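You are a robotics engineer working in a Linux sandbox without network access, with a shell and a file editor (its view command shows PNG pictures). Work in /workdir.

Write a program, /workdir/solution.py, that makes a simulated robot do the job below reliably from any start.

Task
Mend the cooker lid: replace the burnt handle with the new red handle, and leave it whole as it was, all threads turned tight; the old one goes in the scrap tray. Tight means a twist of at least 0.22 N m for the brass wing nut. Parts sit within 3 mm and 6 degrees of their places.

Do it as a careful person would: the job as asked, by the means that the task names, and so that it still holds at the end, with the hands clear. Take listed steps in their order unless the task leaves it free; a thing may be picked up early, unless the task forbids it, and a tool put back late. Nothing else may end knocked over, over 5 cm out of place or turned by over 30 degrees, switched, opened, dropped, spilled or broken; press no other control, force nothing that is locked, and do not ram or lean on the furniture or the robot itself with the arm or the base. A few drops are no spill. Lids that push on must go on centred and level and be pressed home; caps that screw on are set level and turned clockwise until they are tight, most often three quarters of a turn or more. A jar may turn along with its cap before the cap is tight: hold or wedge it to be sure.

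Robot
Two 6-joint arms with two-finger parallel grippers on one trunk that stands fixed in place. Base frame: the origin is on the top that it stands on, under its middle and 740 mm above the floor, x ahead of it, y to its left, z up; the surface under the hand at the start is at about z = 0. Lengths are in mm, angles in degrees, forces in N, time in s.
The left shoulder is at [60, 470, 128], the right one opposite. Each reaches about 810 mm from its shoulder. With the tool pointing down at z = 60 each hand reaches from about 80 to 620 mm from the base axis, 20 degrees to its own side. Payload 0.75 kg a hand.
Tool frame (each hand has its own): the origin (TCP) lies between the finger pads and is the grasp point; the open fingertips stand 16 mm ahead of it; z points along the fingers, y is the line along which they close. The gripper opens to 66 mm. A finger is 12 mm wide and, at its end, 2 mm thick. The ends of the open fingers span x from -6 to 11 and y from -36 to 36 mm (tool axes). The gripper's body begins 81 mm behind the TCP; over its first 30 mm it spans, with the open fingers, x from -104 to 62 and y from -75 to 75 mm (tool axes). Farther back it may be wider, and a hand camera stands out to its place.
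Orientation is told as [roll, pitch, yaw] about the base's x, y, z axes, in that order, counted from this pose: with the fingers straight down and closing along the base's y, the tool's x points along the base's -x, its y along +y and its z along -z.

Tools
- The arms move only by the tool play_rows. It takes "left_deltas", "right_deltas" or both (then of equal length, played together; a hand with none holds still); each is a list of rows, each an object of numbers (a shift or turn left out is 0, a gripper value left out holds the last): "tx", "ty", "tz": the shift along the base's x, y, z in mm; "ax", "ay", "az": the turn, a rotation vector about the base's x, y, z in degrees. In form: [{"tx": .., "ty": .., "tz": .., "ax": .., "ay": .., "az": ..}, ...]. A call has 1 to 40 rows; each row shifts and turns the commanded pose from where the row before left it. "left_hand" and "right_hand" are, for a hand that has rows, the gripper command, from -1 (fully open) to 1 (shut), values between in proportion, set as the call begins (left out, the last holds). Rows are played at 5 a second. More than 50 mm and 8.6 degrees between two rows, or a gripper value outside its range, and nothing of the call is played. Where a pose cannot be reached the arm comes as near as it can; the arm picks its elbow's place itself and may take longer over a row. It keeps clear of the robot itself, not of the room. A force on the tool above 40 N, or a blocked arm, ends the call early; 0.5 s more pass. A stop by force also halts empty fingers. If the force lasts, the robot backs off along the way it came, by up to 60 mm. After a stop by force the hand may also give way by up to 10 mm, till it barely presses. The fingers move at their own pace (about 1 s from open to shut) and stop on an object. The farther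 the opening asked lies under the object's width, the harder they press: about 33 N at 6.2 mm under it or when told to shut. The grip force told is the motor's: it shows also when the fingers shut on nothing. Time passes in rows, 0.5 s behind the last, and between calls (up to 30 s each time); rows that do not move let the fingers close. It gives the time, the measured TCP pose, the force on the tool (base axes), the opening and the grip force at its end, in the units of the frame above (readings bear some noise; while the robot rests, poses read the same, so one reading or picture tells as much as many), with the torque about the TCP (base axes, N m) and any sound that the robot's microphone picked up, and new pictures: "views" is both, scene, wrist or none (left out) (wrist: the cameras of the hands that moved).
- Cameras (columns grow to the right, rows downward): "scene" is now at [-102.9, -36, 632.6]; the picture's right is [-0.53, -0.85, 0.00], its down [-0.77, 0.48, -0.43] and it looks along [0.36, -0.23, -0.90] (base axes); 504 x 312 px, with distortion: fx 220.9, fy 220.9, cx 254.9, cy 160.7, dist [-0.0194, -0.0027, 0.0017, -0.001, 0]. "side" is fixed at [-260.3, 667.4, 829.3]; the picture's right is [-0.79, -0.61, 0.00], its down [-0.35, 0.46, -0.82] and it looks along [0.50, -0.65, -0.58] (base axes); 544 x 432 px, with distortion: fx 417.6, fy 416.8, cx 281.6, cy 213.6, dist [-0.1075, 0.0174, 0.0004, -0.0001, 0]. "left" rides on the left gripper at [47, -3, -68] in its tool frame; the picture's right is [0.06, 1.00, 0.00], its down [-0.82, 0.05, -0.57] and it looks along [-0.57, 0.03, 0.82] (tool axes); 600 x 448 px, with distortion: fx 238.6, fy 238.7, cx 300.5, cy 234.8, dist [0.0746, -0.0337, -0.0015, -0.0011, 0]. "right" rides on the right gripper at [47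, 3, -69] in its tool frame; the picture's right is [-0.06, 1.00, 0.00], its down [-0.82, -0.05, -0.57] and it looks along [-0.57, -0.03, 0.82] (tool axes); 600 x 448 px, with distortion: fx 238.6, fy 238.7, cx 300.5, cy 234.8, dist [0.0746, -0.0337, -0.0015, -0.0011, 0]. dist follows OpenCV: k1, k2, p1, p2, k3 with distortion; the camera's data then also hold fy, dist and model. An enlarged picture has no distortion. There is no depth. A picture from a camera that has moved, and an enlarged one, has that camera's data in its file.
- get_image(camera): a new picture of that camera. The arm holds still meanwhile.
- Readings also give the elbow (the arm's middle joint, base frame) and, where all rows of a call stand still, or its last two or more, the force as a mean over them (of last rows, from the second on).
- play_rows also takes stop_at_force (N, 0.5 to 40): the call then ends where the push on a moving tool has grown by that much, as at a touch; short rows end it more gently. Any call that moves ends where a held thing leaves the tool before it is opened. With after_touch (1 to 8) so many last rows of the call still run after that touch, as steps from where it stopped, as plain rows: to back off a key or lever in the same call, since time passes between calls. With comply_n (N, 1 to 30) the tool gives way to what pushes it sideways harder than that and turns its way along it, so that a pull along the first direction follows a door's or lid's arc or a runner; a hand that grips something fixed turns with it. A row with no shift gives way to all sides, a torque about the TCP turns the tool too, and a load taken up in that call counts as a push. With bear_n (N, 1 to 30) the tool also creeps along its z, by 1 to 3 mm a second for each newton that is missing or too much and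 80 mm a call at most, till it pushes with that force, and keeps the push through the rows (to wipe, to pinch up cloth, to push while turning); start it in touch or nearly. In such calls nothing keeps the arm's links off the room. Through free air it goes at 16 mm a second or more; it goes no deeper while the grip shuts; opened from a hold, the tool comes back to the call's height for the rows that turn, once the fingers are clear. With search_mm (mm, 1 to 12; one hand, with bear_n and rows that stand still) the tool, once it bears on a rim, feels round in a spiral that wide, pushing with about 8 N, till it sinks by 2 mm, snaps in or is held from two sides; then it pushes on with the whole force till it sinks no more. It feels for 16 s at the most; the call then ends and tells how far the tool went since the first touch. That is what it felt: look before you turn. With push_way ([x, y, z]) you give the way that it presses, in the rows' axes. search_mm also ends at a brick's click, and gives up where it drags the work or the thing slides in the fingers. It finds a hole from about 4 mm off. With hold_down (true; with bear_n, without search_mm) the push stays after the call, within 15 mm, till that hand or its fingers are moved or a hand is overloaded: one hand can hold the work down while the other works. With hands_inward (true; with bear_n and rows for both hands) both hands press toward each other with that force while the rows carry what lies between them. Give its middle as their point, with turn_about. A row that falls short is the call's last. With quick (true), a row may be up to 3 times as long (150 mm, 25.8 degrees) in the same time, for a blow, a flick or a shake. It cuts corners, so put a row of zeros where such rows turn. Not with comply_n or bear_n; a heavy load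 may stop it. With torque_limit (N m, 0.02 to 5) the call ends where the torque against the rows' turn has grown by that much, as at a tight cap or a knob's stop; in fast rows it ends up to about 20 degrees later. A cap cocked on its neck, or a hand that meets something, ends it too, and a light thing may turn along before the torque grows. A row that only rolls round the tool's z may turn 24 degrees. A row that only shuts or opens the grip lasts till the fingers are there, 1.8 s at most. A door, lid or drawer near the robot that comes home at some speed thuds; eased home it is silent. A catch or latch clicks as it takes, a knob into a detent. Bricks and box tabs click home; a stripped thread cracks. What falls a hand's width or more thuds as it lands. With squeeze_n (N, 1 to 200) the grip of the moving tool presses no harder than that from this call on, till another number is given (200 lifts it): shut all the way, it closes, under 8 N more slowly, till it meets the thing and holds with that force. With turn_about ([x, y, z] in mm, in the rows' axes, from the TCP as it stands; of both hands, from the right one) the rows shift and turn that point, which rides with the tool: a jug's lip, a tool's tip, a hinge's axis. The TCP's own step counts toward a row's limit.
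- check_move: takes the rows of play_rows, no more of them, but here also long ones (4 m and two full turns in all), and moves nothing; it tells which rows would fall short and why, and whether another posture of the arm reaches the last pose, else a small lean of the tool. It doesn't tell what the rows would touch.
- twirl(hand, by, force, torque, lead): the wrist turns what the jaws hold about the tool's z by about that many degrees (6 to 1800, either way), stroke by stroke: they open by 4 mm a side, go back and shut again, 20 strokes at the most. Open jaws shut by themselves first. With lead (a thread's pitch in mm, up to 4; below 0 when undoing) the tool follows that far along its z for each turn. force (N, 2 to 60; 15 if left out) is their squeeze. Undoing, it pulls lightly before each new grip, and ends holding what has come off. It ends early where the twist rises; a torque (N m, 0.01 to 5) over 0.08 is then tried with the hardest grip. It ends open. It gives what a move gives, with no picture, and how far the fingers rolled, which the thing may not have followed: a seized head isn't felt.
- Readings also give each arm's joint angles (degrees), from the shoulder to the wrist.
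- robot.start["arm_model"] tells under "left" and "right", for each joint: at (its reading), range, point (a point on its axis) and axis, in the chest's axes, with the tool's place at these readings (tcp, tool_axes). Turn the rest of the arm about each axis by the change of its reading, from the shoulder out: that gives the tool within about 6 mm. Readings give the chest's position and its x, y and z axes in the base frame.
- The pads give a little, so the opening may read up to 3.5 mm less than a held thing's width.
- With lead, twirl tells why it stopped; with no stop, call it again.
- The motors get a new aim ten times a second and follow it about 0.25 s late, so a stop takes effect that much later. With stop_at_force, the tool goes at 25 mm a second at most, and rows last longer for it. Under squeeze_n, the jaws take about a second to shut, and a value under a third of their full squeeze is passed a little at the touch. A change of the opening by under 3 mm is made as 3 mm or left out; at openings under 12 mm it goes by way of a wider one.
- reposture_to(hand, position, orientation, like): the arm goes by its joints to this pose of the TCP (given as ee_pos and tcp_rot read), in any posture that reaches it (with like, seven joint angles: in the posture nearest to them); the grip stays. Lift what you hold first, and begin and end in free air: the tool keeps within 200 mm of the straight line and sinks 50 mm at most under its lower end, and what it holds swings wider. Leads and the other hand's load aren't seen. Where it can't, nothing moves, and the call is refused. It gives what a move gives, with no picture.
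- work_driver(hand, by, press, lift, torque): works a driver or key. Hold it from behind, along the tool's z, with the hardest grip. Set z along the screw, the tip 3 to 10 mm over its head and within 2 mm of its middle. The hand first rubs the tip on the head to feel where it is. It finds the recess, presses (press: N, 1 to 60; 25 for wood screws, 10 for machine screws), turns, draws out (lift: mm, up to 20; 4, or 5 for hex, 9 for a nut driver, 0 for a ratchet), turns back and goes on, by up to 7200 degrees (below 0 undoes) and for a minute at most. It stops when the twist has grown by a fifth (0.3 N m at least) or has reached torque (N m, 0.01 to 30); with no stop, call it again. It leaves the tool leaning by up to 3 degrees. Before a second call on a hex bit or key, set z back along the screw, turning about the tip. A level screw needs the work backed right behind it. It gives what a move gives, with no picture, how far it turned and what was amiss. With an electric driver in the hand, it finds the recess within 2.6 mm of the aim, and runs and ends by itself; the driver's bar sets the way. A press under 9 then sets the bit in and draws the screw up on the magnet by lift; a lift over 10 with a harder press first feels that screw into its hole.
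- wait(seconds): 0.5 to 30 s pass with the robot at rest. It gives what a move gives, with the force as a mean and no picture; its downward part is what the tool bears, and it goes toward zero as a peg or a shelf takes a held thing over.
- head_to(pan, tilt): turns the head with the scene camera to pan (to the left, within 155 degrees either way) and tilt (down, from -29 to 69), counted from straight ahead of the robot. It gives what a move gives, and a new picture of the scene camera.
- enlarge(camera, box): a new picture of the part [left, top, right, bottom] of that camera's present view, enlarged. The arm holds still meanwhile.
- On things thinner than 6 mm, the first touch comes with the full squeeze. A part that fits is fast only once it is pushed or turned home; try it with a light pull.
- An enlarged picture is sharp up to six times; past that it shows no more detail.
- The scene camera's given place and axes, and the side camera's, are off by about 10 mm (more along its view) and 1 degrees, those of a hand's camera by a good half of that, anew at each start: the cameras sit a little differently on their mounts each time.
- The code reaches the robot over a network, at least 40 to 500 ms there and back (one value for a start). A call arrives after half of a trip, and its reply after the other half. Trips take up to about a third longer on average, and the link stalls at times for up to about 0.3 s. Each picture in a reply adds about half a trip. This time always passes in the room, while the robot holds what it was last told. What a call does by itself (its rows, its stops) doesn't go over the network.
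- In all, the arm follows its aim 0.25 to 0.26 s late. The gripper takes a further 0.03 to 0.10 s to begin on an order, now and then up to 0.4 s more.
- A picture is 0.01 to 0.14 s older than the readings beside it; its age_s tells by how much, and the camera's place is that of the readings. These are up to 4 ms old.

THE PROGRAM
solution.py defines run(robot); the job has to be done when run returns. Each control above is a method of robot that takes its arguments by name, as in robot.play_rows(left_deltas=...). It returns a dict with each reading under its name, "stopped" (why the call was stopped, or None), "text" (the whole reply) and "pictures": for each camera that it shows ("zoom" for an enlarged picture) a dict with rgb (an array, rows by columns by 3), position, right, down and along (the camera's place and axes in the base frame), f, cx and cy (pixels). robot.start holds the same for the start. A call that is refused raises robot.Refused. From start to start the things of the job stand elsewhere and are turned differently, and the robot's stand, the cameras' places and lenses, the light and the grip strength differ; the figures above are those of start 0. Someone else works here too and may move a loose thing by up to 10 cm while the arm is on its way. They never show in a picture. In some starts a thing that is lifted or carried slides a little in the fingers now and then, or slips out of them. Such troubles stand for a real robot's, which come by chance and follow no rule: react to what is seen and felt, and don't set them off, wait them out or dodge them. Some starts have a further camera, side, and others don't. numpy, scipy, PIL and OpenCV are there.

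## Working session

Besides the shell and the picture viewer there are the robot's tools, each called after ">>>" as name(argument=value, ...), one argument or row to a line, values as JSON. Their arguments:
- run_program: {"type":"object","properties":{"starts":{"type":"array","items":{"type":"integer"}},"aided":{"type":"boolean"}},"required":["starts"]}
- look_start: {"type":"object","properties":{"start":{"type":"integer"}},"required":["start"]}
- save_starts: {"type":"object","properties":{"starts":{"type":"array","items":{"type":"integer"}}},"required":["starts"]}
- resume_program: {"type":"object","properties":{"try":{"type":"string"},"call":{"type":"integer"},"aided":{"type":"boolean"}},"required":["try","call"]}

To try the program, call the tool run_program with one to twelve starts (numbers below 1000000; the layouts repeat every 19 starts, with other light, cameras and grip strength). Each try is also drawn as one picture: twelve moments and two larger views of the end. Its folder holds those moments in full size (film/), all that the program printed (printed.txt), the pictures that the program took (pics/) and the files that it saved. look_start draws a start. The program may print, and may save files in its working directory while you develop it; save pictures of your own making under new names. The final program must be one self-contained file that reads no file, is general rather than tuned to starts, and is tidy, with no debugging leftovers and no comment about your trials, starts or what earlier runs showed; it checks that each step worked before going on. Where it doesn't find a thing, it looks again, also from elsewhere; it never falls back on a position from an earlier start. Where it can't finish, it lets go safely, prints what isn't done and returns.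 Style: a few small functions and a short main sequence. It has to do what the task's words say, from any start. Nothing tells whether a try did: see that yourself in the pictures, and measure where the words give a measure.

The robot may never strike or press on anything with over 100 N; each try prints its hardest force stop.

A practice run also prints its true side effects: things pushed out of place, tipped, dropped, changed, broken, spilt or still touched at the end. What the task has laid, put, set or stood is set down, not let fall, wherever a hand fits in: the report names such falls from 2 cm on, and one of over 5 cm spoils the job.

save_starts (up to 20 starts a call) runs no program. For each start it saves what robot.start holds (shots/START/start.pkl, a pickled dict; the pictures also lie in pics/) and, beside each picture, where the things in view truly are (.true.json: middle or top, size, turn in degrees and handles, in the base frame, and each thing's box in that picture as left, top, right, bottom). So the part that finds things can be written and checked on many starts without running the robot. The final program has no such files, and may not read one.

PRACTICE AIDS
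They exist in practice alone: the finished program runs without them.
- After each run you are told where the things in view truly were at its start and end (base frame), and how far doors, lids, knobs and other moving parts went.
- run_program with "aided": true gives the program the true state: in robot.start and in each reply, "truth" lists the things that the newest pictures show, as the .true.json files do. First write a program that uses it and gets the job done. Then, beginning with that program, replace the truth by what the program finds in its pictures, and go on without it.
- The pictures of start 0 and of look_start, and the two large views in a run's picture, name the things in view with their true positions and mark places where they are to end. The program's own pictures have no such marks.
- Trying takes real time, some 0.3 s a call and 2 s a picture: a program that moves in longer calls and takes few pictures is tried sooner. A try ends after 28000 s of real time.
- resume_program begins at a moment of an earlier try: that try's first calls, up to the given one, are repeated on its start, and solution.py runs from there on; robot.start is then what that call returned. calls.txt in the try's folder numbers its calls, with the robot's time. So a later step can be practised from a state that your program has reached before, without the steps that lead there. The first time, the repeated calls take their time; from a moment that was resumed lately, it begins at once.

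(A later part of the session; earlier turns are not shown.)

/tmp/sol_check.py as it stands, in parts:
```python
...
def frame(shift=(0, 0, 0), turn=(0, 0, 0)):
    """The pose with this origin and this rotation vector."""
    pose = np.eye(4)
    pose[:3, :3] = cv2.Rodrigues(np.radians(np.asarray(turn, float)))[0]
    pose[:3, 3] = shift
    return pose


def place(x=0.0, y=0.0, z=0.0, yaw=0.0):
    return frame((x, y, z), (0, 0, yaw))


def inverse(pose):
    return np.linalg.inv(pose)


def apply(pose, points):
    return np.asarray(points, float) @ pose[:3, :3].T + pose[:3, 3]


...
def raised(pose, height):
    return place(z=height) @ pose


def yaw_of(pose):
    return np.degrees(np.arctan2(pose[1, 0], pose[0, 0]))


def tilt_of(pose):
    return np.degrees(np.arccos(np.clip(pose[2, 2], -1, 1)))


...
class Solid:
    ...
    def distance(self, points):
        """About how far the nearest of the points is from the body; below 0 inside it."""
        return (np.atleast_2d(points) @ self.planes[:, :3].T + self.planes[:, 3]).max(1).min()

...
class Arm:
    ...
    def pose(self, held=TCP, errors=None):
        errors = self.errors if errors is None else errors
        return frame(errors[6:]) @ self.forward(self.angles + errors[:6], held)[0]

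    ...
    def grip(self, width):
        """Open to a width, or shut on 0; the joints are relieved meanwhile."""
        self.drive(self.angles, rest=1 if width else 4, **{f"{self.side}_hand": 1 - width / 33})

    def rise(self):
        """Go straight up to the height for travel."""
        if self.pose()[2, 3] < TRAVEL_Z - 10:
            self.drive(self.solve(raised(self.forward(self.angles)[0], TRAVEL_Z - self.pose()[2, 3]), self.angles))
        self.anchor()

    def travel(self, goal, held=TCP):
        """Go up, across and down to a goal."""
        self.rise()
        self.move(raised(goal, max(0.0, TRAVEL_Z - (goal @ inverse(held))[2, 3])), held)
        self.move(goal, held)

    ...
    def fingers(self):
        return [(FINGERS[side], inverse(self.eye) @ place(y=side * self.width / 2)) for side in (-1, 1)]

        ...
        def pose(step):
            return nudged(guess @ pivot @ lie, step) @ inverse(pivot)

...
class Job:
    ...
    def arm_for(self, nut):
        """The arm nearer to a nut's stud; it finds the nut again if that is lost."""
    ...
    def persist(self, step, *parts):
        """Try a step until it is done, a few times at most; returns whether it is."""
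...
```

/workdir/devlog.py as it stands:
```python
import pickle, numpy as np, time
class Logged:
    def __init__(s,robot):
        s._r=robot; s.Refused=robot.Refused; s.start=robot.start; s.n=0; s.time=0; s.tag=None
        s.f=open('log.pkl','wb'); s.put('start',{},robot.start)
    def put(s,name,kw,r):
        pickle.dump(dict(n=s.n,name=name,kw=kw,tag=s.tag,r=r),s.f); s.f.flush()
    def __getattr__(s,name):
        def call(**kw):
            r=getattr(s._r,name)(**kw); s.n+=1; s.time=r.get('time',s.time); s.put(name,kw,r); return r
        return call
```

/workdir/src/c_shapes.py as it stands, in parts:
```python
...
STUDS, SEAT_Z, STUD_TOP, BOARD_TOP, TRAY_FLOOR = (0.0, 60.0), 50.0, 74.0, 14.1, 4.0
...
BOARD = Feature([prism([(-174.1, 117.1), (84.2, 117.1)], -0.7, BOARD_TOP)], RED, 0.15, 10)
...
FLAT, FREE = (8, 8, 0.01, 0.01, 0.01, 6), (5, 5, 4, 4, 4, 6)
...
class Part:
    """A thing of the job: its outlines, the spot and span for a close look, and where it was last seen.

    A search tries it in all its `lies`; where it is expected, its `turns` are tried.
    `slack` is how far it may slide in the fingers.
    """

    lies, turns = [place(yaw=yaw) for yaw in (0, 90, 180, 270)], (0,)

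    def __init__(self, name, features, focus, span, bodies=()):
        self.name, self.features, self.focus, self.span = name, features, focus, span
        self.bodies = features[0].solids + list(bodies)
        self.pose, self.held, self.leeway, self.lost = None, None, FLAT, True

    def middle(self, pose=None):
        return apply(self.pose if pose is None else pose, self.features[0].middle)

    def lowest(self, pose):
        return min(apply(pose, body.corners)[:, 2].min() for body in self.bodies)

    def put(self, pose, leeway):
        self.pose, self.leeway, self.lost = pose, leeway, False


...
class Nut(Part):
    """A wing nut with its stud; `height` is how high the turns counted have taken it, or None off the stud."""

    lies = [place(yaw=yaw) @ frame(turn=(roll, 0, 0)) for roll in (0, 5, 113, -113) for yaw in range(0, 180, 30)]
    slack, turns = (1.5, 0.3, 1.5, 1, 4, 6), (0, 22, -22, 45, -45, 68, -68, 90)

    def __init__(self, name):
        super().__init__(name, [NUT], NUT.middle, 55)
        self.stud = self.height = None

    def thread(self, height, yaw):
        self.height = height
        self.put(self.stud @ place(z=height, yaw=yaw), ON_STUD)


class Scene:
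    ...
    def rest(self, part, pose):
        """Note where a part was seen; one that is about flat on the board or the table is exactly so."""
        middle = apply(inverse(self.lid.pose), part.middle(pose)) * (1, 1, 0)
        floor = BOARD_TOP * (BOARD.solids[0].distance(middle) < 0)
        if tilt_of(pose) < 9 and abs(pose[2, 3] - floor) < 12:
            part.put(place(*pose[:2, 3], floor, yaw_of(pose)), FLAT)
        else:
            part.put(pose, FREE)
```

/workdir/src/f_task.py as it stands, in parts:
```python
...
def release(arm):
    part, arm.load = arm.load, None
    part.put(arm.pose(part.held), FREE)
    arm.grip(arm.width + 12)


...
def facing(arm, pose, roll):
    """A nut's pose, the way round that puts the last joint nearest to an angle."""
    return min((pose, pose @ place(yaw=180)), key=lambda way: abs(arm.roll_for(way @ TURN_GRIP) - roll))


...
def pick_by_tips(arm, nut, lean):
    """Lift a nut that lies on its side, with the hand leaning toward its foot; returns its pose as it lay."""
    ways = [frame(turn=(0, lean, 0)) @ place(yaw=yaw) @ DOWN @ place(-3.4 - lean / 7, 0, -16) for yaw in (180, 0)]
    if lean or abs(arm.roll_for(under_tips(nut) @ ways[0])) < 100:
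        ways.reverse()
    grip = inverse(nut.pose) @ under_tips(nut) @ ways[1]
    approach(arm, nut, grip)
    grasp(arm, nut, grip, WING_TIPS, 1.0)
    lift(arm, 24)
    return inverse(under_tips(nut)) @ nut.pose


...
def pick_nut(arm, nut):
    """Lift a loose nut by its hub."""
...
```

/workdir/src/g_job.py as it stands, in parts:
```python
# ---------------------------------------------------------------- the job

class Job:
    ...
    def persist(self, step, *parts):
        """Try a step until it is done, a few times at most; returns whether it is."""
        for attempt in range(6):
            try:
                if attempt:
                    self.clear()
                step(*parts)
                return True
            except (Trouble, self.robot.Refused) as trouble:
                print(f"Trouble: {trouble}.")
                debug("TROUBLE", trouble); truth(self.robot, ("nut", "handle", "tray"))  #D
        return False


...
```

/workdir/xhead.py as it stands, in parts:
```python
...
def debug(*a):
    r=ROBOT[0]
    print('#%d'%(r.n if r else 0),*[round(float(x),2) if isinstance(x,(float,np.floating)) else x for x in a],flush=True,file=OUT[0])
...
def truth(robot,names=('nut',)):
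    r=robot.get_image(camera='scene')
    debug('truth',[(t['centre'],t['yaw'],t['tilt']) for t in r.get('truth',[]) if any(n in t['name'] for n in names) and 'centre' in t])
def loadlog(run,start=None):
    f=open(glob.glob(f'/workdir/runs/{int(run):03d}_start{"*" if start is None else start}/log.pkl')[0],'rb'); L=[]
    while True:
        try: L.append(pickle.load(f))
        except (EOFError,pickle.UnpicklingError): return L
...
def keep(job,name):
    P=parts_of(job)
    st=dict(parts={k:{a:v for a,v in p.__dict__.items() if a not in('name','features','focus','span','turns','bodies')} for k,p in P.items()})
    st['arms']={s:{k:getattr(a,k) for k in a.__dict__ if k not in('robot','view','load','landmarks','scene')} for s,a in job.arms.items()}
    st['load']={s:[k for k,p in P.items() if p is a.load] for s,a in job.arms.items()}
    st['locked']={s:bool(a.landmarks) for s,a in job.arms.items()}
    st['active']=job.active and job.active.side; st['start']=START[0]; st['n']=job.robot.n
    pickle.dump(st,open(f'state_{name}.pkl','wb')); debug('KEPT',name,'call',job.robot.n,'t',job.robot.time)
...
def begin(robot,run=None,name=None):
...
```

View /workdir/runs/037_start40/film.png

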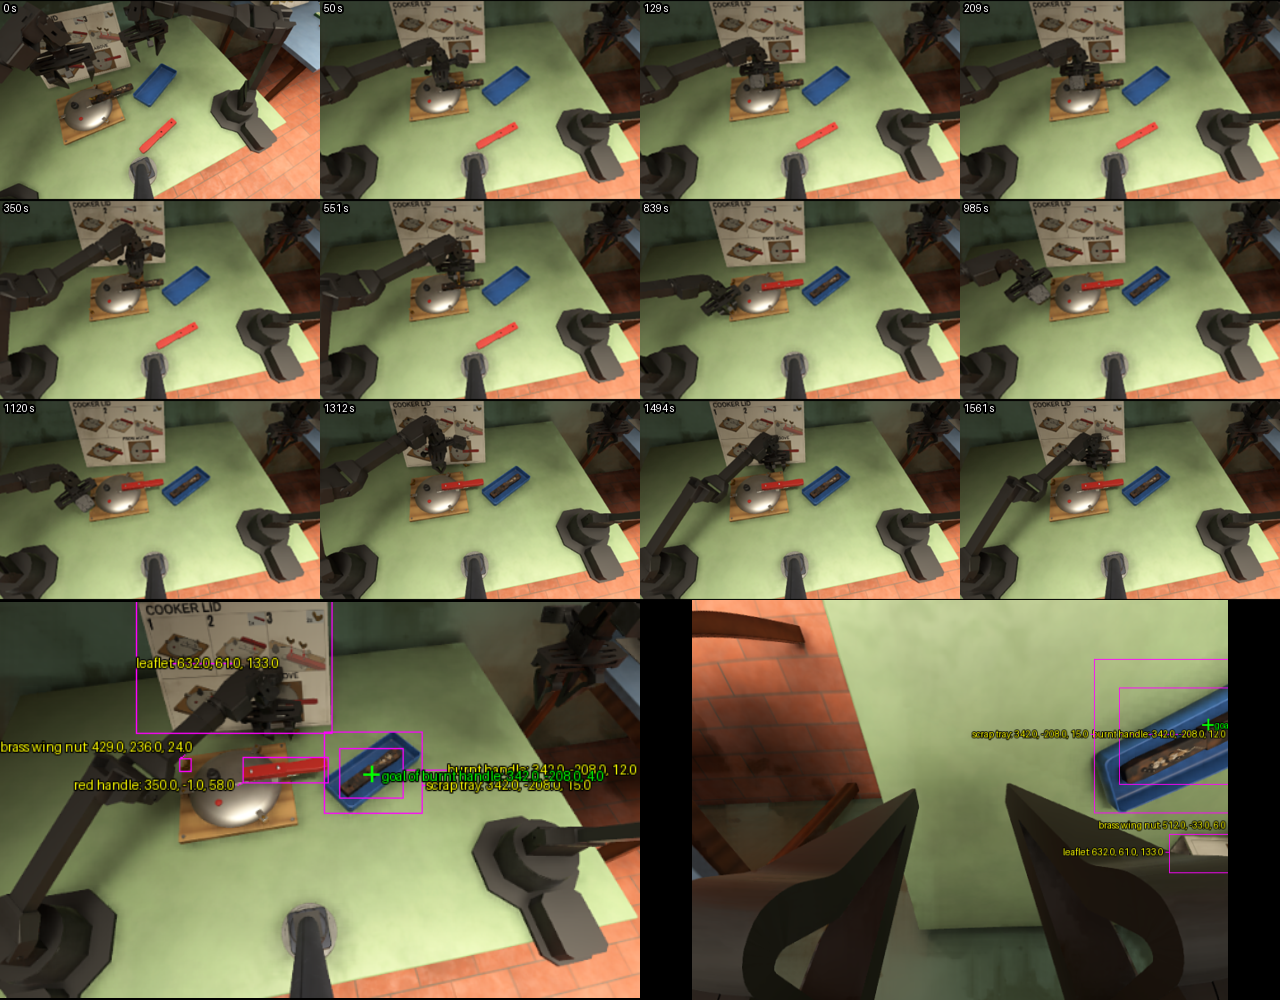

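```bash
cd /workdir; cat > inj.py <<'E'
# dev: drop or misplace things with the arm, then let the job's own steps recover
def drop_nut(job,nut,xyz,yaw=0,tilt=0,tell=True):
    arm=job.arm_for(nut); was=nut.pose; pick_nut(arm,nut)
    goal=job.scene.lid.pose@place(*xyz)
    goal=facing(arm,goal@place(yaw=yaw),0)@frame(turn=(tilt,0,0))
    arm.travel(goal,nut.held); release(arm); arm.grip(40); job.robot.wait(seconds=1); arm.rise()
    nut.lost=True
    if not tell: nut.put(was,FLAT)
    truth(job.robot)
def park_again(job,nut):
    ok=job.persist(job.take_off,nut); truth(job.robot); print('reparked',ok,'call',job.robot.n); return ok
E
cat > solution.py <<'E'
exec(open('/workdir/xhead.py').read()); exec(open('/workdir/inj.py').read())
def run(robot):
    job=begin(robot,'036_start40','5'); nut=job.scene.nuts[0]
    for xyz,yaw,tilt in (((-260,-40,28),20,55),((-120,-190,28),-60,-55)):
        debug('INJECT',xyz)
        drop_nut(job,nut,xyz,yaw,tilt)
        keep(job,'inj%d'%yaw)
        if not park_again(job,nut): break
E
```

```text
(no output)
```

>>> resume_program(
  try="036_start40",
  call=541,
  aided=true,
)

```text
start 40: the program ran to its end; ended at 1055 s after 188 calls; force stops 0; side effects: none; picture: runs/038_start40/film.png
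truly, at the start (base frame, mm): red handle middle [104.0, -109.0, 8.0], turned 108.0 degrees; brass wing nut middle [350.0, 75.0, 76.0], turned -90.0 degrees; brass wing nut middle [350.0, 15.0, 76.0], turned -90.0 degrees; burnt handle middle [350.0, -2.0, 58.0], turned -90.0 degrees; scrap top [342.0, -208.0, 4.0], turned 120.0 degrees; scrap tray middle [342.0, -208.0, 15.0], turned 120.0 degrees; leaflet middle [632.0, 61.0, 133.0], turned -96.0 degrees
truly, at the end (base frame, mm): red handle middle [349.0, -1.0, 58.0], turned -90.0 degrees; brass wing nut middle [288.0, 332.0, 6.0], turned -81.0 degrees; brass wing nut middle [429.0, 236.0, 24.0], turned -33.0 degrees; burnt handle middle [342.0, -208.0, 12.0], turned -60.0 degrees; scrap top [342.0, -208.0, 4.0], turned 120.0 degrees; scrap tray middle [342.0, -208.0, 15.0], turned 120.0 degrees; leaflet middle [632.0, 61.0, 133.0], turned -96.0 degrees
Trouble: something is in the way of the left hand.
Trouble: something is in the way of the left hand.
Trouble: something is in the way of the left hand.
Trouble: something is in the way of the left hand.
Trouble: something is in the way of the left hand.
Trouble: something is in the way of the left hand.
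reparked False call 729
```

```bash
cd /workdir; cut -c1-220 runs/038_start40/dbg.txt | grep -v "sank" | sed -n 8,50p; sed -n 1,3p runs/038_start40/calls.txt; cat v.py; cat t14.py
```

```text
#566 in hand inner wing nut 0 12.7 [-0.5  -0.21  0.93 -0.21 -0.34 -0.35] [[55, 56], [29, 56]]
#576 truth [([288.0, 332.0, 6.0], -81.0, 113), ([429.0, 236.0, 24.0], -33.0, 0)]
#576 KEPT inj20 call 576 t 863.2
#582 locate inner wing nut (-20, 0) 0.0 0.84 [433.88 235.53  13.07] 148.84 1.77
#588 locate inner wing nut (-120, 0) 0.0 0.96 [435.78 235.53  12.  ] 149.24 1.73
#589 locate inner wing nut (-120, 0) 45.0 0.97 [434.57 236.18  13.23] -33.67 0.65
#595 locate inner wing nut (-40, -120) 0.0 0.71 [303.25 331.43   6.78] 101.86 113.92
#602 sight inner wing nut 0 hand moved [ 1.32 -0.39  0.21] thing [-1.63 -2.64  2.54 -1.77  0.79 -1.26] [[135, 164], [8, 9], [0, 0], [0, 0], [0, 0], [0, 0], [0, 0]]
#603 settled 1 [-0.44  0.23  2.44 -0.71  0.34  0.04]
#607 sight inner wing nut 0 hand moved [-0.02  0.03 -0.01] thing [-0.31 -0.07 -0.39 -0.42 -3.54 -0.26] [[115, 166], [5, 8], [0, 0], [0, 0], [0, 0], [0, 0], [0, 0]]
#610 TROUBLE something is in the way of the left hand
#611 truth [([349.0, -1.0, 58.0], -90.0, 0), ([288.0, 332.0, 6.0], -81.0, 113), ([429.0, 236.0, 24.0], -33.0, 0), ([342.0, -208.0, 12.0], -60.0, 0), ([342.0, -208.0, 15.0], 120.0, 0)]
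#619 lock on (0, 0) [[68, 69], [18, 18], [0, 0], [14, 14], [14, 14], [14, 14]] [ 0.79 -0.11  0.21 -2.56 -0.14 -1.    3.35 -6.99 -1.77]
#626 sight inner wing nut 0 hand moved [ 0.69 -0.01  0.17] thing [-1.08 -0.22  0.39  1.27  1.96  0.02] [[129, 164], [9, 10], [0, 0], [0, 0], [0, 0], [0, 0], [0, 0]]
#627 settled 1 [-0.48  0.02  0.01 -0.13 -0.03 -0.39]
#631 sight inner wing nut 0 hand moved [-0.07 -0.06  0.22] thing [ 0.19  0.01 -0.45 -0.07 -1.57  0.34] [[114, 164], [5, 7], [0, 0], [0, 0], [0, 0], [0, 0], [0, 0]]
#634 TROUBLE something is in the way of the left hand
#635 truth [([349.0, -1.0, 58.0], -90.0, 0), ([288.0, 332.0, 6.0], -81.0, 113), ([429.0, 236.0, 24.0], -33.0, 0), ([342.0, -208.0, 12.0], -60.0, 0), ([342.0, -208.0, 15.0], 120.0, 0)]
#643 lock on (0, 0) [[68, 68], [18, 18], [0, 0], [14, 14], [14, 14], [14, 14]] [ 0.8  -0.11  0.16 -2.59 -0.05 -0.99  3.19 -6.96 -1.94]
#650 sight inner wing nut 0 hand moved [ 0.47 -0.2   0.18] thing [-0.23  0.01  0.59  1.51  2.18  0.21] [[121, 164], [7, 9], [0, 0], [0, 0], [0, 0], [0, 0], [0, 0]]
#651 settled 1 [ 0.69  0.56  0.99  0.02 -0.03 -0.14]
#655 sight inner wing nut 0 hand moved [-0.02 -0.19  0.3 ] thing [ 0.17  0.04 -0.28 -0.86 -2.24 -0.22] [[119, 164], [5, 8], [0, 0], [0, 0], [0, 0], [0, 0], [0, 0]]
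#657 TROUBLE something is in the way of the left hand
#658 truth [([349.0, -1.0, 58.0], -90.0, 0), ([288.0, 332.0, 6.0], -81.0, 113), ([429.0, 236.0, 24.0], -33.0, 0), ([342.0, -208.0, 12.0], -60.0, 0), ([342.0, -208.0, 15.0], 120.0, 0)]
#666 lock on (0, 0) [[68, 68], [16, 16], [0, 0], [14, 14], [14, 14], [14, 14]] [ 0.78 -0.06  0.1  -2.59 -0.03 -0.98  3.07 -7.19 -2.  ]
#673 sight inner wing nut 0 hand moved [ 0.37 -0.07  0.2 ] thing [-0.3  -0.25  0.17  2.79  1.35  0.79] [[127, 164], [7, 9], [0, 0], [0, 0], [0, 0], [0, 0], [0, 0]]
#674 settled 1 [ 0.37 -0.37  1.45 -0.04 -0.05 -0.2 ]
#678 sight inner wing nut 0 hand moved [-0.1   0.05  0.08] thing [ 0.16 -0.1  -0.43 -0.86 -1.25  0.06] [[111, 164], [2, 7], [0, 0], [0, 0], [0, 0], [0, 0], [0, 0]]
#680 TROUBLE something is in the way of the left hand
#681 truth [([349.0, -1.0, 58.0], -90.0, 0), ([288.0, 332.0, 6.0], -81.0, 113), ([429.0, 236.0, 24.0], -33.0, 0), ([342.0, -208.0, 12.0], -60.0, 0), ([342.0, -208.0, 15.0], 120.0, 0)]
#689 lock on (0, 0) [[68, 68], [16, 16], [0, 0], [14, 14], [14, 14], [14, 14]] [ 0.78 -0.05  0.07 -2.61  0.02 -0.98  2.97 -7.17 -1.98]
#696 sight inner wing nut 0 hand moved [ 0.37 -0.14  0.22] thing [-0.06  0.25  0.17  0.7   3.21  0.25] [[131, 164], [9, 9], [0, 0], [0, 0], [0, 0], [0, 0], [0, 0]]
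#697 settled 1 [ 0.77 -0.11  0.21  0.08  0.21  0.03]
#701 sight inner wing nut 0 hand moved [-0.13 -0.03  0.03] thing [ 0.12 -0.03 -0.17 -2.   -2.28 -0.52] [[104, 164], [4, 8], [0, 0], [0, 0], [0, 0], [0, 0], [0, 0]]
#703 TROUBLE something is in the way of the left hand
#704 truth [([349.0, -1.0, 58.0], -90.0, 0), ([288.0, 332.0, 6.0], -81.0, 113), ([429.0, 236.0, 24.0], -33.0, 0), ([342.0, -208.0, 12.0], -60.0, 0), ([342.0, -208.0, 15.0], 120.0, 0)]
#712 lock on (0, 0) [[68, 68], [16, 16], [0, 0], [14, 14], [14, 14], [14, 14]] [ 0.74 -0.05  0.04 -2.6   0.01 -1.06  2.83 -7.23 -2.1 ]
#719 sight inner wing nut 0 hand moved [0.24 0.04 0.01] thing [-0.24 -0.02  0.3   1.25  0.97  0.08] [[121, 164], [8, 9], [0, 0], [0, 0], [0, 0], [0, 0], [0, 0]]
#720 settled 1 [0.59 0.62 0.99 0.17 0.1  0.07]
#724 sight inner wing nut 0 hand moved [-0.22  0.27 -0.28] thing [-0.01  0.14 -0.57 -1.67 -1.97 -0.26] [[129, 164], [4, 8], [0, 0], [0, 0], [0, 0], [0, 0], [0, 0]]
#727 TROUBLE something is in the way of the left hand
#728 truth [([349.0, -1.0, 58.0], -90.0, 0), ([288.0, 332.0, 6.0], -81.0, 113), ([429.0, 236.0, 24.0], -33.0, 0), ([342.0, -208.0, 12.0], -60.0, 0), ([342.0, -208.0, 15.0], 120.0, 0)]
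#729 truth [([288.0, 332.0, 6.0], -81.0, 113), ([429.0, 236.0, 24.0], -33.0, 0)]
1 0.9 s reposture_to
2 3.0 s reposture_to
3 3.8 s reposture_to
import sys
exec(open('/workdir/xhead.py').read())
# v.py RUN START COLS WIDTH calls...
L=loadlog(sys.argv[1],sys.argv[2]); ims=[];lab=[]
for e in L:
    if str(e['n']) in sys.argv[5:]:
        for c,p in e['r'].get('pictures',{}).items(): ims.append((255*(p['rgb']/255)**0.8).astype(np.uint8)); lab.append(f"{e['n']} {c}")
montage(ims,int(sys.argv[3]),int(sys.argv[4]),labels=lab)
import sys
exec(open('/workdir/xhead.py').read())
# t14.py RUN START side first last : aim - angles
def track(run,start,side):
    L=loadlog(run,start)
    class R: start=L[0]['r']
    arm=Arm(R,side,None); cmd=None; out=[]
    for e in L[1:]:
        r=e['r']
        if f'{side}_ee_pos' not in r: continue
        arm.note(r,True); rows=e['kw'].get(side+'_deltas')
        if e['name']=='reposture_to' and e['kw']['hand']==side:
            cmd=frame(e['kw']['position']); cmd[:3,:3]=Rotation.from_euler('xyz',e['kw']['orientation'],degrees=True).as_matrix(); cmd=cmd@DOWN
        if cmd is None: continue
        for x in rows or []: cmd=nudged(cmd,np.array([x.get(k,0) for k in('tx','ty','tz','ax','ay','az')]))
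        if r['stopped']: cmd=None; continue
        aim=arm.solve(cmd,arm.angles)
        if rows or e['name']!='play_rows': out.append(dict(n=e['n'],name=e['name'],rows=len(rows or []),aim=aim,angles=arm.angles.copy(),raw=np.array(r[side+'_joint angles']),F=r[side+'_wrist_force'],tau=arm.forward(arm.angles)[1].T@np.r_[np.array(r[side+'_wrist_force'])*0.0573,r[side+'_torque']],width=r[side+'_gripper_width'],pos=np.array(r[side+'_ee_pos']),hand=e['kw'].get(side+'_hand')))
    return out
if __name__=='__main__':
    a,b=int(sys.argv[4]),int(sys.argv[5]); prev=None
    for o in track(*sys.argv[1:4]):
        if a<=o['n']<=b: print(o['n'],o['name'][:4],o['rows'],'daim',(o['aim']-prev['aim'])[:5],'dq',(o['angles']-prev['angles'])[:5],'lead',(o['aim']-o['angles'])[:5],'j2 %.1f'%o['raw'][2],'Fz',o['F'][2],o['width'])
        prev=o
```

```bash
cd /workdir; python3 t14.py 38 40 left 600 612 | cut -c1-200; python3 v.py 38 40 3 500 582 588 595 602 606 607
```

```text
Traceback (most recent call last):
  File "/workdir/t14.py", line 22, in <module>
    for o in track(*sys.argv[1:4]):
             ~~~~~^^^^^^^^^^^^^^^^
  File "/workdir/t14.py", line 7, in track
    arm=Arm(R,side,None); cmd=None; out=[]
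  File "/workdir/src/d_arm.py", line 32, in __init__
    self.view = Picture(robot.start["pictures"][side])
                        ~~~~~~~~~~~~~~~~~~~~~~~^^^^^^
KeyError: 'left'
```

View /workdir/pics/m.png

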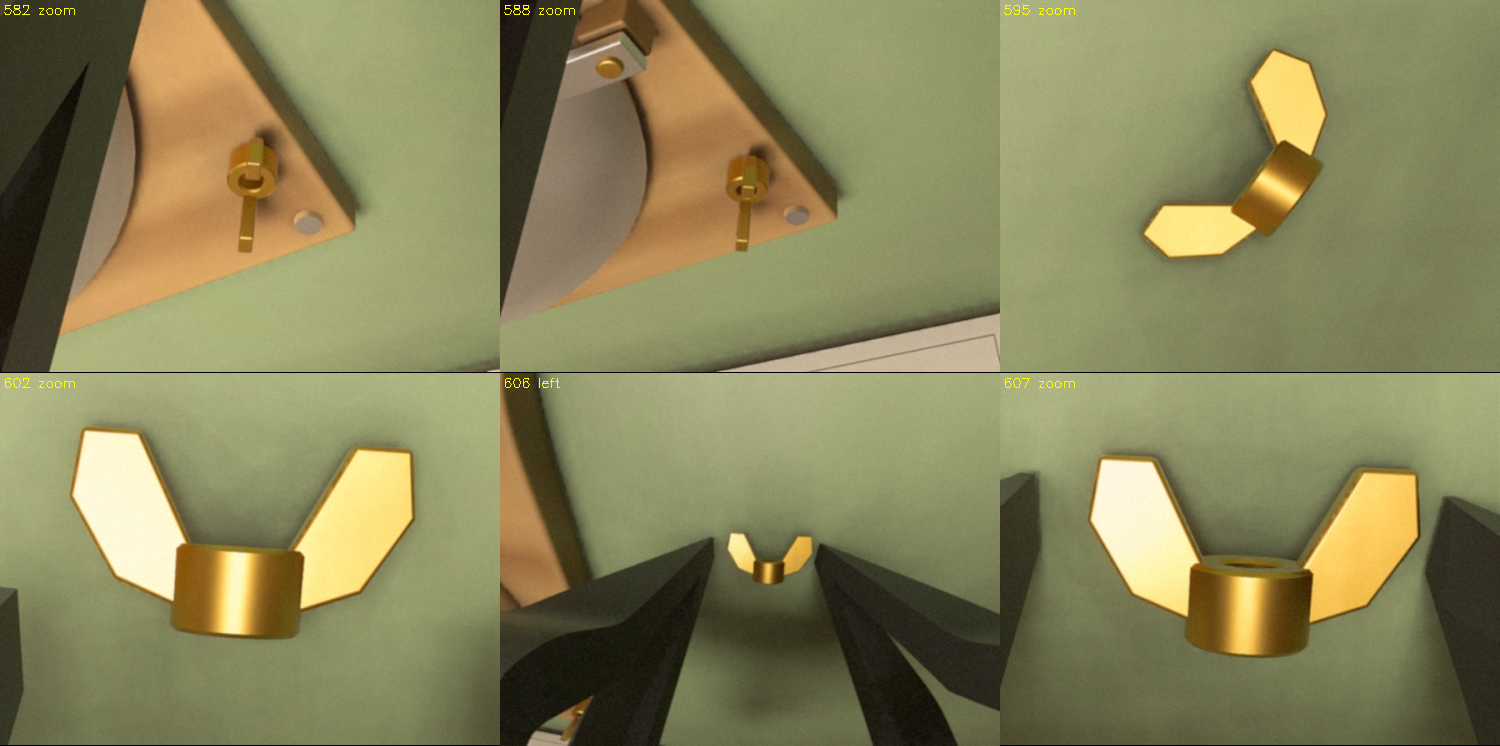

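```bash
cd /workdir; cat > t21.py <<'E'
import sys
exec(open('/workdir/xhead.py').read())
L=loadlog(sys.argv[1],sys.argv[2]); s=sys.argv[3]
for e in L:
    r=e['r']
    if int(sys.argv[4])<=e['n']<=int(sys.argv[5]) and s+'_ee_pos' in r:
        rows=e.get('kw',{}).get(s+'_deltas') or []
        print(e['n'],e['name'][:6],np.array([[x.get(k,0) for k in('tx','ty','tz','ax','ay','az')] for x in rows]).sum(0) if rows else '',r[s+'_ee_pos'],r[s+'_tcp_rot'],'F',r[s+'_wrist_force'],r[s+'_gripper_width'],r.get('stopped'))
E
python3 t21.py 38 40 left 600 612
```

```text
600 wait  [290.5, 335.1, 46.2] [-1.6, 1.3, 13.0] F [0.8, -0.3, 0.1] 45.8 None
603 play_r [-2.76 -3.7   0.21 -1.08  0.71 -1.64] [288.6, 331.1, 46.3] [-2.5, 2.0, 11.5] F [-1.3, -0.4, 0.3] 45.8 None
604 play_r [ -1.42   2.32 -32.2   -0.17   0.88   0.41] [290.3, 330.5, 18.8] [-2.9, 2.1, 11.4] F [0.1, 0.2, 2.0] 45.8 None
605 wait  [290.0, 330.6, 18.6] [-2.9, 2.2, 11.5] F [0.0, 0.6, 1.8] 45.8 None
608 play_r [ 0.14 -0.46  3.81 -1.01 -4.73  0.35] [288.6, 331.0, 18.4] [-4.2, -1.0, 12.2] F [2.5, -1.8, 3.2] 45.8 None
609 play_r [ 0.4   1.41 -6.98  1.06  1.31 -0.64] [288.6, 331.1, 18.3] [-4.3, -1.1, 12.1] F [-6.0, -0.3, 11.6] 45.6 None
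610 play_r [ 0.01  0.93 -1.13  0.33  0.07 -0.34] [288.4, 331.1, 18.2] [-4.2, -0.9, 11.7] F [-6.4, -1.2, 14.4] 45.4 None
612 play_r [ 1.25 -1.9   5.46 -0.81 -0.76  0.52] [288.6, 331.1, 18.3] [-4.2, -0.9, 12.0] F [-3.3, -1.9, 6.5] 45.6 None
```

```bash
cd /workdir; cp -r src src_037; python3 - <<'E'
import re
def sub(f,a,b):
    s=open(f).read(); assert s.count(a)==1,(f,a,s.count(a)); open(f,'w').write(s.replace(a,b))
sub('src/c_shapes.py','''        """Note where a part was seen; one that is about flat on the board or the table is exactly so."""
        middle = apply(inverse(self.lid.pose), part.middle(pose)) * (1, 1, 0)
        floor = BOARD_TOP * (BOARD.solids[0].distance(middle) < 0)
        if tilt_of(pose) < 9 and abs(pose[2, 3] - floor) < 12:
            part.put(place(*pose[:2, 3], floor, yaw_of(pose)), FLAT)
        else:
            part.put(pose, FREE)
''','''        """Note where a part was seen; one that about rests on the board or the table does so exactly."""
        middle = apply(inverse(self.lid.pose), part.middle(pose)) * (1, 1, 0)
        floor = BOARD_TOP * (BOARD.solids[0].distance(middle) < 0)
        part.put(pose, FREE)
        for stance in part.stances:
            level = pose @ inverse(stance)
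            resting = place(*pose[:3, 3], yaw_of(level)) @ stance
            if tilt_of(level) < 9 and abs(part.lowest(resting) - floor) < 12:
                part.put(raised(resting, floor - part.lowest(resting)), FLAT)
''')
sub('src/c_shapes.py','''    A search tries it in all its `lies`; where it is expected, its `turns` are tried.
    `slack` is how far it may slide in the fingers.
    """

    lies, turns = [place(yaw=yaw) for yaw in (0, 90, 180, 270)], (0,)
''','''    A search tries it in all its `lies`; where it is expected, its `turns` are tried.
    On level ground it rests in one of its `stances`. `slack` is how far it may slide in the fingers.
    """

    lies, turns, stances = [place(yaw=yaw) for yaw in (0, 90, 180, 270)], (0,), [place()]
''')
sub('src/c_shapes.py','''    slack, turns = (1.5, 0.3, 1.5, 1, 4, 6), (0, 22, -22, 45, -45, 68, -68, 90)
''','''    stances = [frame(turn=(roll, 0, 0)) for roll in (0, 113, -113)]
    slack, turns = (1.5, 0.3, 1.5, 1, 4, 6), (0, 22, -22, 45, -45, 68, -68, 90)
''')
sub('src/f_task.py','''    ways = [frame(turn=(0, lean, 0)) @ place(yaw=yaw) @ DOWN @ place(-3.4 - lean / 7, 0, -16) for yaw in (180, 0)]
''','''    ways = [frame((0, 0, 1.5), (0, lean, 0)) @ place(yaw=yaw) @ DOWN @ place(-3.4 - lean / 7, 0, -16)
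            for yaw in (180, 0)]
''')
E
grep -n "TRAY = " src/c_shapes.py
cat > solution.py <<'E'
exec(open('/workdir/xhead.py').read()); exec(open('/workdir/inj.py').read())
def run(robot):
    job=begin(robot,'038_start40','inj20'); nut=job.scene.nuts[0]
    if not park_again(job,nut): return
    for xyz,yaw,tilt in (((-120,-190,28),-60,-55),):
        debug('INJECT',xyz)
        drop_nut(job,nut,xyz,yaw,tilt)
        keep(job,'inj%d'%yaw)
        if not park_again(job,nut): break
E
sed -i "s/'turns','bodies'/'turns','bodies','stances'/" xhead.py; sed -i 's/for attempt in range(6):/for attempt in range(ATTEMPTS):/' src/g_job.py; sed -i 's/^# ---------------------------------------------------------------- the job$/&\n\nATTEMPTS = 6/' src/g_job.py; sed -i '2i ATTEMPTS=2' solution.py; head -8 src/g_job.py
```

```text
43:TRAY = Feature([prism([(-120, 45), (-115, 50), (115, 50), (120, 45)], 1, 30)], BLUE, 0.2, 8)
# ---------------------------------------------------------------- the job

ATTEMPTS = 6


class Job:
    """The steps of the job. Each begins with empty hands and can be taken up again after trouble."""
```

```bash
cd /workdir; sed -i 's/(115, 50), (120, 45)\], 1, 30)/(115, 50), (120, 45)], 0, 30)/' src/c_shapes.py; cat solution.py
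```

```text
exec(open('/workdir/xhead.py').read()); exec(open('/workdir/inj.py').read())
ATTEMPTS=2
def run(robot):
    job=begin(robot,'038_start40','inj20'); nut=job.scene.nuts[0]
    if not park_again(job,nut): return
    for xyz,yaw,tilt in (((-120,-190,28),-60,-55),):
        debug('INJECT',xyz)
        drop_nut(job,nut,xyz,yaw,tilt)
        keep(job,'inj%d'%yaw)
        if not park_again(job,nut): break
```

>>> resume_program(
  try="038_start40",
  call=576,
  aided=true,
)

```text
start 40: the program ran to its end; ended at 1155 s after 244 calls; force stops 0; side effects: none; picture: runs/039_start40/film.png
truly, at the start (base frame, mm): red handle middle [104.0, -109.0, 8.0], turned 108.0 degrees; brass wing nut middle [350.0, 75.0, 76.0], turned -90.0 degrees; brass wing nut middle [350.0, 15.0, 76.0], turned -90.0 degrees; burnt handle middle [350.0, -2.0, 58.0], turned -90.0 degrees; scrap top [342.0, -208.0, 4.0], turned 120.0 degrees; scrap tray middle [342.0, -208.0, 15.0], turned 120.0 degrees; leaflet middle [632.0, 61.0, 133.0], turned -96.0 degrees
truly, at the end (base frame, mm): red handle middle [349.0, -1.0, 58.0], turned -90.0 degrees; brass wing nut middle [269.0, 236.0, 24.0], turned -146.0 degrees; brass wing nut middle [429.0, 236.0, 24.0], turned -33.0 degrees; burnt handle middle [342.0, -208.0, 12.0], turned -60.0 degrees; scrap top [342.0, -208.0, 4.0], turned 120.0 degrees; scrap tray middle [342.0, -208.0, 15.0], turned 120.0 degrees; leaflet middle [632.0, 61.0, 133.0], turned -96.0 degrees
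reparked True call 740
reparked True call 820
```

```bash
cd /workdir; cut -c1-190 runs/039_start40/dbg.txt | grep -v "sank" | head -90
```

```text
#583 locate inner wing nut (-20, 0) 0.0 0.86 [433.69 235.69  13.39] 146.49 0.46
#589 locate inner wing nut (-120, 0) 0.0 0.99 [435.52 235.7   12.01] 149.28 2.02
#595 locate inner wing nut (-40, -120) 0.0 0.69 [303.19 331.23   6.04] 101.72 114.14
#602 sight inner wing nut 0 hand moved [2.96 0.31 1.61] thing [ 1.05 -1.57  0.    0.    0.   -1.99] [[119, 158], [9, 10], [0, 0], [0, 0], [0, 0], [0, 0], [0, 0]]
#603 settled 1 [-0.54  0.14 -1.82  0.89  0.45 -0.1 ]
#607 sight inner wing nut 0 hand moved [-0.4   0.94 -0.33] thing [-1.18  0.41 -0.    0.   -0.    0.13] [[106, 162], [3, 7], [0, 0], [0, 0], [0, 0], [0, 0], [0, 0]]
#610 settled 3 [ 0.14 -0.54  0.06  0.11 -0.78 -0.08]
#611 gripped inner wing nut 9.7 width 34.5 [ 0.55  0.64  0.24 -0.19  0.66 -0.02]
#615 in hand inner wing nut 0 34.5 [ 0.23  0.35  0.16 -0.64 -1.5  -0.19] [[55, 72], [47, 72]]
#622 in hand inner wing nut 0 34.5 [-0.05  0.07 -0.09  0.02  0.04 -0.16] [[67, 72], [50, 72]]
#624 bearings: hand moved [0. 0. 0. 0. 0. 0.] [[0, 0], [0, 0], [0, 0], [0, 0], [0, 0], [0, 0]]
#636 sight inner wing nut 0 hand moved [ 0.09  0.04 -0.03] thing [-0.18 -0.01  0.27  2.8   0.99  0.74] [[124, 164], [0, 0], [0, 0], [0, 0], [0, 0], [0, 0], [0, 0]]
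#636 set down inner wing nut [362.11 532.47   8.81] -169.5 115.72
#645 sight inner wing nut 0 hand moved [-0.15  0.46 -0.19] thing [ 2.34 -0.85  0.   -0.    0.   -1.75] [[142, 166], [0, 0], [0, 0], [0, 0], [0, 0], [0, 0], [0, 0]]
#646 settled 1 [ 0.36  0.04  0.95  0.59 -0.56 -0.05]
#650 sight inner wing nut 0 hand moved [-0.16  0.25  0.1 ] thing [-0.65 -0.32 -0.   -0.   -0.    0.19] [[127, 170], [0, 0], [0, 0], [0, 0], [0, 0], [0, 0], [0, 0]]
#653 settled 3 [ 0.46 -0.03 -0.38  0.38 -0.7  -0.08]
#654 gripped inner wing nut 9.7 width 34.5 [-0.56 -0.15  0.28 -0.38  0.69  0.28]
#658 in hand inner wing nut 0 34.5 [ 0.07 -0.38  1.2   0.57 -1.79  0.85] [[70, 74], [37, 74]]
#665 in hand inner wing nut 0 34.5 [ 0.05 -0.16 -0.03 -0.82  0.64 -0.34] [[69, 73], [41, 73]]
#667 bearings: hand moved [0. 0. 0. 0. 0. 0.] [[20, 42], [0, 0], [6, 11], [5, 14], [0, 0], [3, 14]]
#684 locate inner wing nut (-20, 0) 45.0 0.93 [436.88 238.77   6.07] 148.06 1.08
#690 locate inner wing nut (-120, 0) 45.0 0.83 [435.52 243.32   9.53] 148.66 1.42
#696 locate inner wing nut (-40, -120) 0.0 0.93 [364.44 532.88   1.39] 7.08 0.31
#696 room 195.76
#703 sight inner wing nut 0 hand moved [-0.21 -0.93  0.63] thing [-0.8  -3.85 -0.    0.   -0.    0.9 ] [[128, 156], [0, 0], [0, 0], [0, 0], [0, 0], [0, 0], [0, 0]]
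#704 settled 1 [ 0.23 -0.91  1.43  1.51 -0.59 -0.04]
#708 sight inner wing nut 0 hand moved [0.17 0.01 0.14] thing [-0.07  0.05 -0.    0.    0.   -0.39] [[97, 148], [0, 0], [0, 0], [0, 0], [0, 0], [0, 0], [0, 0]]
#713 settled 5 [ 0.31 -0.32  0.35 -0.03 -0.91 -0.39]
#714 gripped inner wing nut -0.0 width 12.7 [-0.2   0.12 -0.35  0.03  0.91  0.49]
#718 in hand inner wing nut 0 12.7 [-0.18  0.15  0.23 -0.5   0.09 -0.25] [[52, 56], [31, 56]]
#725 in hand inner wing nut 0 12.7 [-0.19  0.09  0.39  0.17  0.05  0.21] [[54, 56], [31, 56]]
#727 bearings: hand moved [-1.17 -1.99 -0.7   0.23  0.07 -1.19] [[4, 11], [12, 18], [14, 14], [0, 0], [0, 0], [0, 0]]
#738 sight inner wing nut 0 hand moved [-0.2   0.07  0.16] thing [-0.28 -0.18  0.55 -1.08 -0.42  0.29] [[101, 146], [11, 19], [0, 0], [18, 18], [0, 0], [0, 0], [0, 0]]
#738 set down inner wing nut [272.66 233.47  14.8 ] 34.67 0.86
#740 truth [([269.0, 238.0, 24.0], 34.0, 0), ([429.0, 236.0, 24.0], -33.0, 0)]
#740 INJECT (-120, -190, 28)
#740 room 4.3
#748 sight inner wing nut 0 hand moved [-0.24  0.29 -0.69] thing [ 0.19  0.38  0.    0.    0.   -0.6 ] [[112, 156], [13, 22], [12, 18], [18, 18], [0, 0], [0, 0], [0, 0]]
#748 settled 0 [-1.34  0.46 -0.3   0.47  0.2  -0.42]
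#752 sight inner wing nut 0 hand moved [0.16 0.22 0.14] thing [ 0.14 -0.    0.   -0.    0.    0.39] [[104, 148], [12, 20], [1, 4], [17, 17], [0, 0], [0, 0], [0, 0]]
#753 settled 1 [ 0.51 -0.07  0.29 -0.45  0.31 -0.03]
#754 gripped inner wing nut 14.1 width 12.7 [ 0.12  0.16  0.04  0.64 -0.43  0.43]
#758 in hand inner wing nut 0 12.7 [-0.45  0.17  0.3  -0.46  0.12 -0.19] [[55, 56], [29, 56]]
#768 truth [([158.0, 198.0, 10.0], -155.0, 0), ([429.0, 236.0, 24.0], -33.0, 0)]
#768 KEPT inj-60 call 768 t 1095.6
#774 locate inner wing nut (-20, 0) 45.0 0.9 [429.12 234.09  16.53] 147.38 0.82
#780 locate inner wing nut (-120, 0) 0.0 0.99 [162.63 194.29   2.05] 25.83 0.2
#780 room 42.41
#787 sight inner wing nut 0 hand moved [ 0.5  -0.08 -0.64] thing [-0.47 -1.19  0.   -0.    0.   -0.34] [[100, 151], [9, 9], [0, 0], [0, 0], [0, 0], [0, 0], [0, 0]]
#787 settled 0 [-0.22  0.72  0.59  0.19 -0.03 -0.2 ]
#791 sight inner wing nut 0 hand moved [-0.23  0.25 -0.26] thing [-0.03  0.24  0.   -0.    0.   -0.2 ] [[96, 148], [3, 3], [0, 0], [0, 0], [0, 0], [0, 0], [0, 0]]
#794 settled 3 [-0.27 -0.06 -0.04 -0.25  0.37 -0.39]
#795 gripped inner wing nut 0.0 width 12.7 [ 0.36 -0.34  0.34  0.16 -0.41  0.39]
#799 in hand inner wing nut 0 12.7 [-0.15  0.55 -0.65 -0.   -0.23  0.01] [[54, 56], [37, 56]]
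#806 in hand inner wing nut 0 12.7 [-0.02  0.01  0.05  0.04  0.04  0.04] [[53, 56], [37, 56]]
#808 bearings: hand moved [-0.16 -0.55  0.93 -0.1  -0.07  0.02] [[10, 14], [6, 7], [0, 0], [0, 0], [0, 0], [0, 0]]
#818 sight inner wing nut 0 hand moved [-0.1  -0.03 -0.11] thing [-0.07  0.09 -0.14 -0.84 -0.63  0.12] [[101, 148], [10, 15], [0, 0], [7, 8], [0, 0], [0, 0], [0, 0]]
#818 set down inner wing nut [272.79 231.83  14.22] -145.67 0.12
#820 truth [([269.0, 236.0, 24.0], -146.0, 0), ([429.0, 236.0, 24.0], -33.0, 0)]
```

```bash
cd /workdir; python3 v.py 39 40 3 500 582 588 594 683 689 695 773 779
```

```text
(no output)
```

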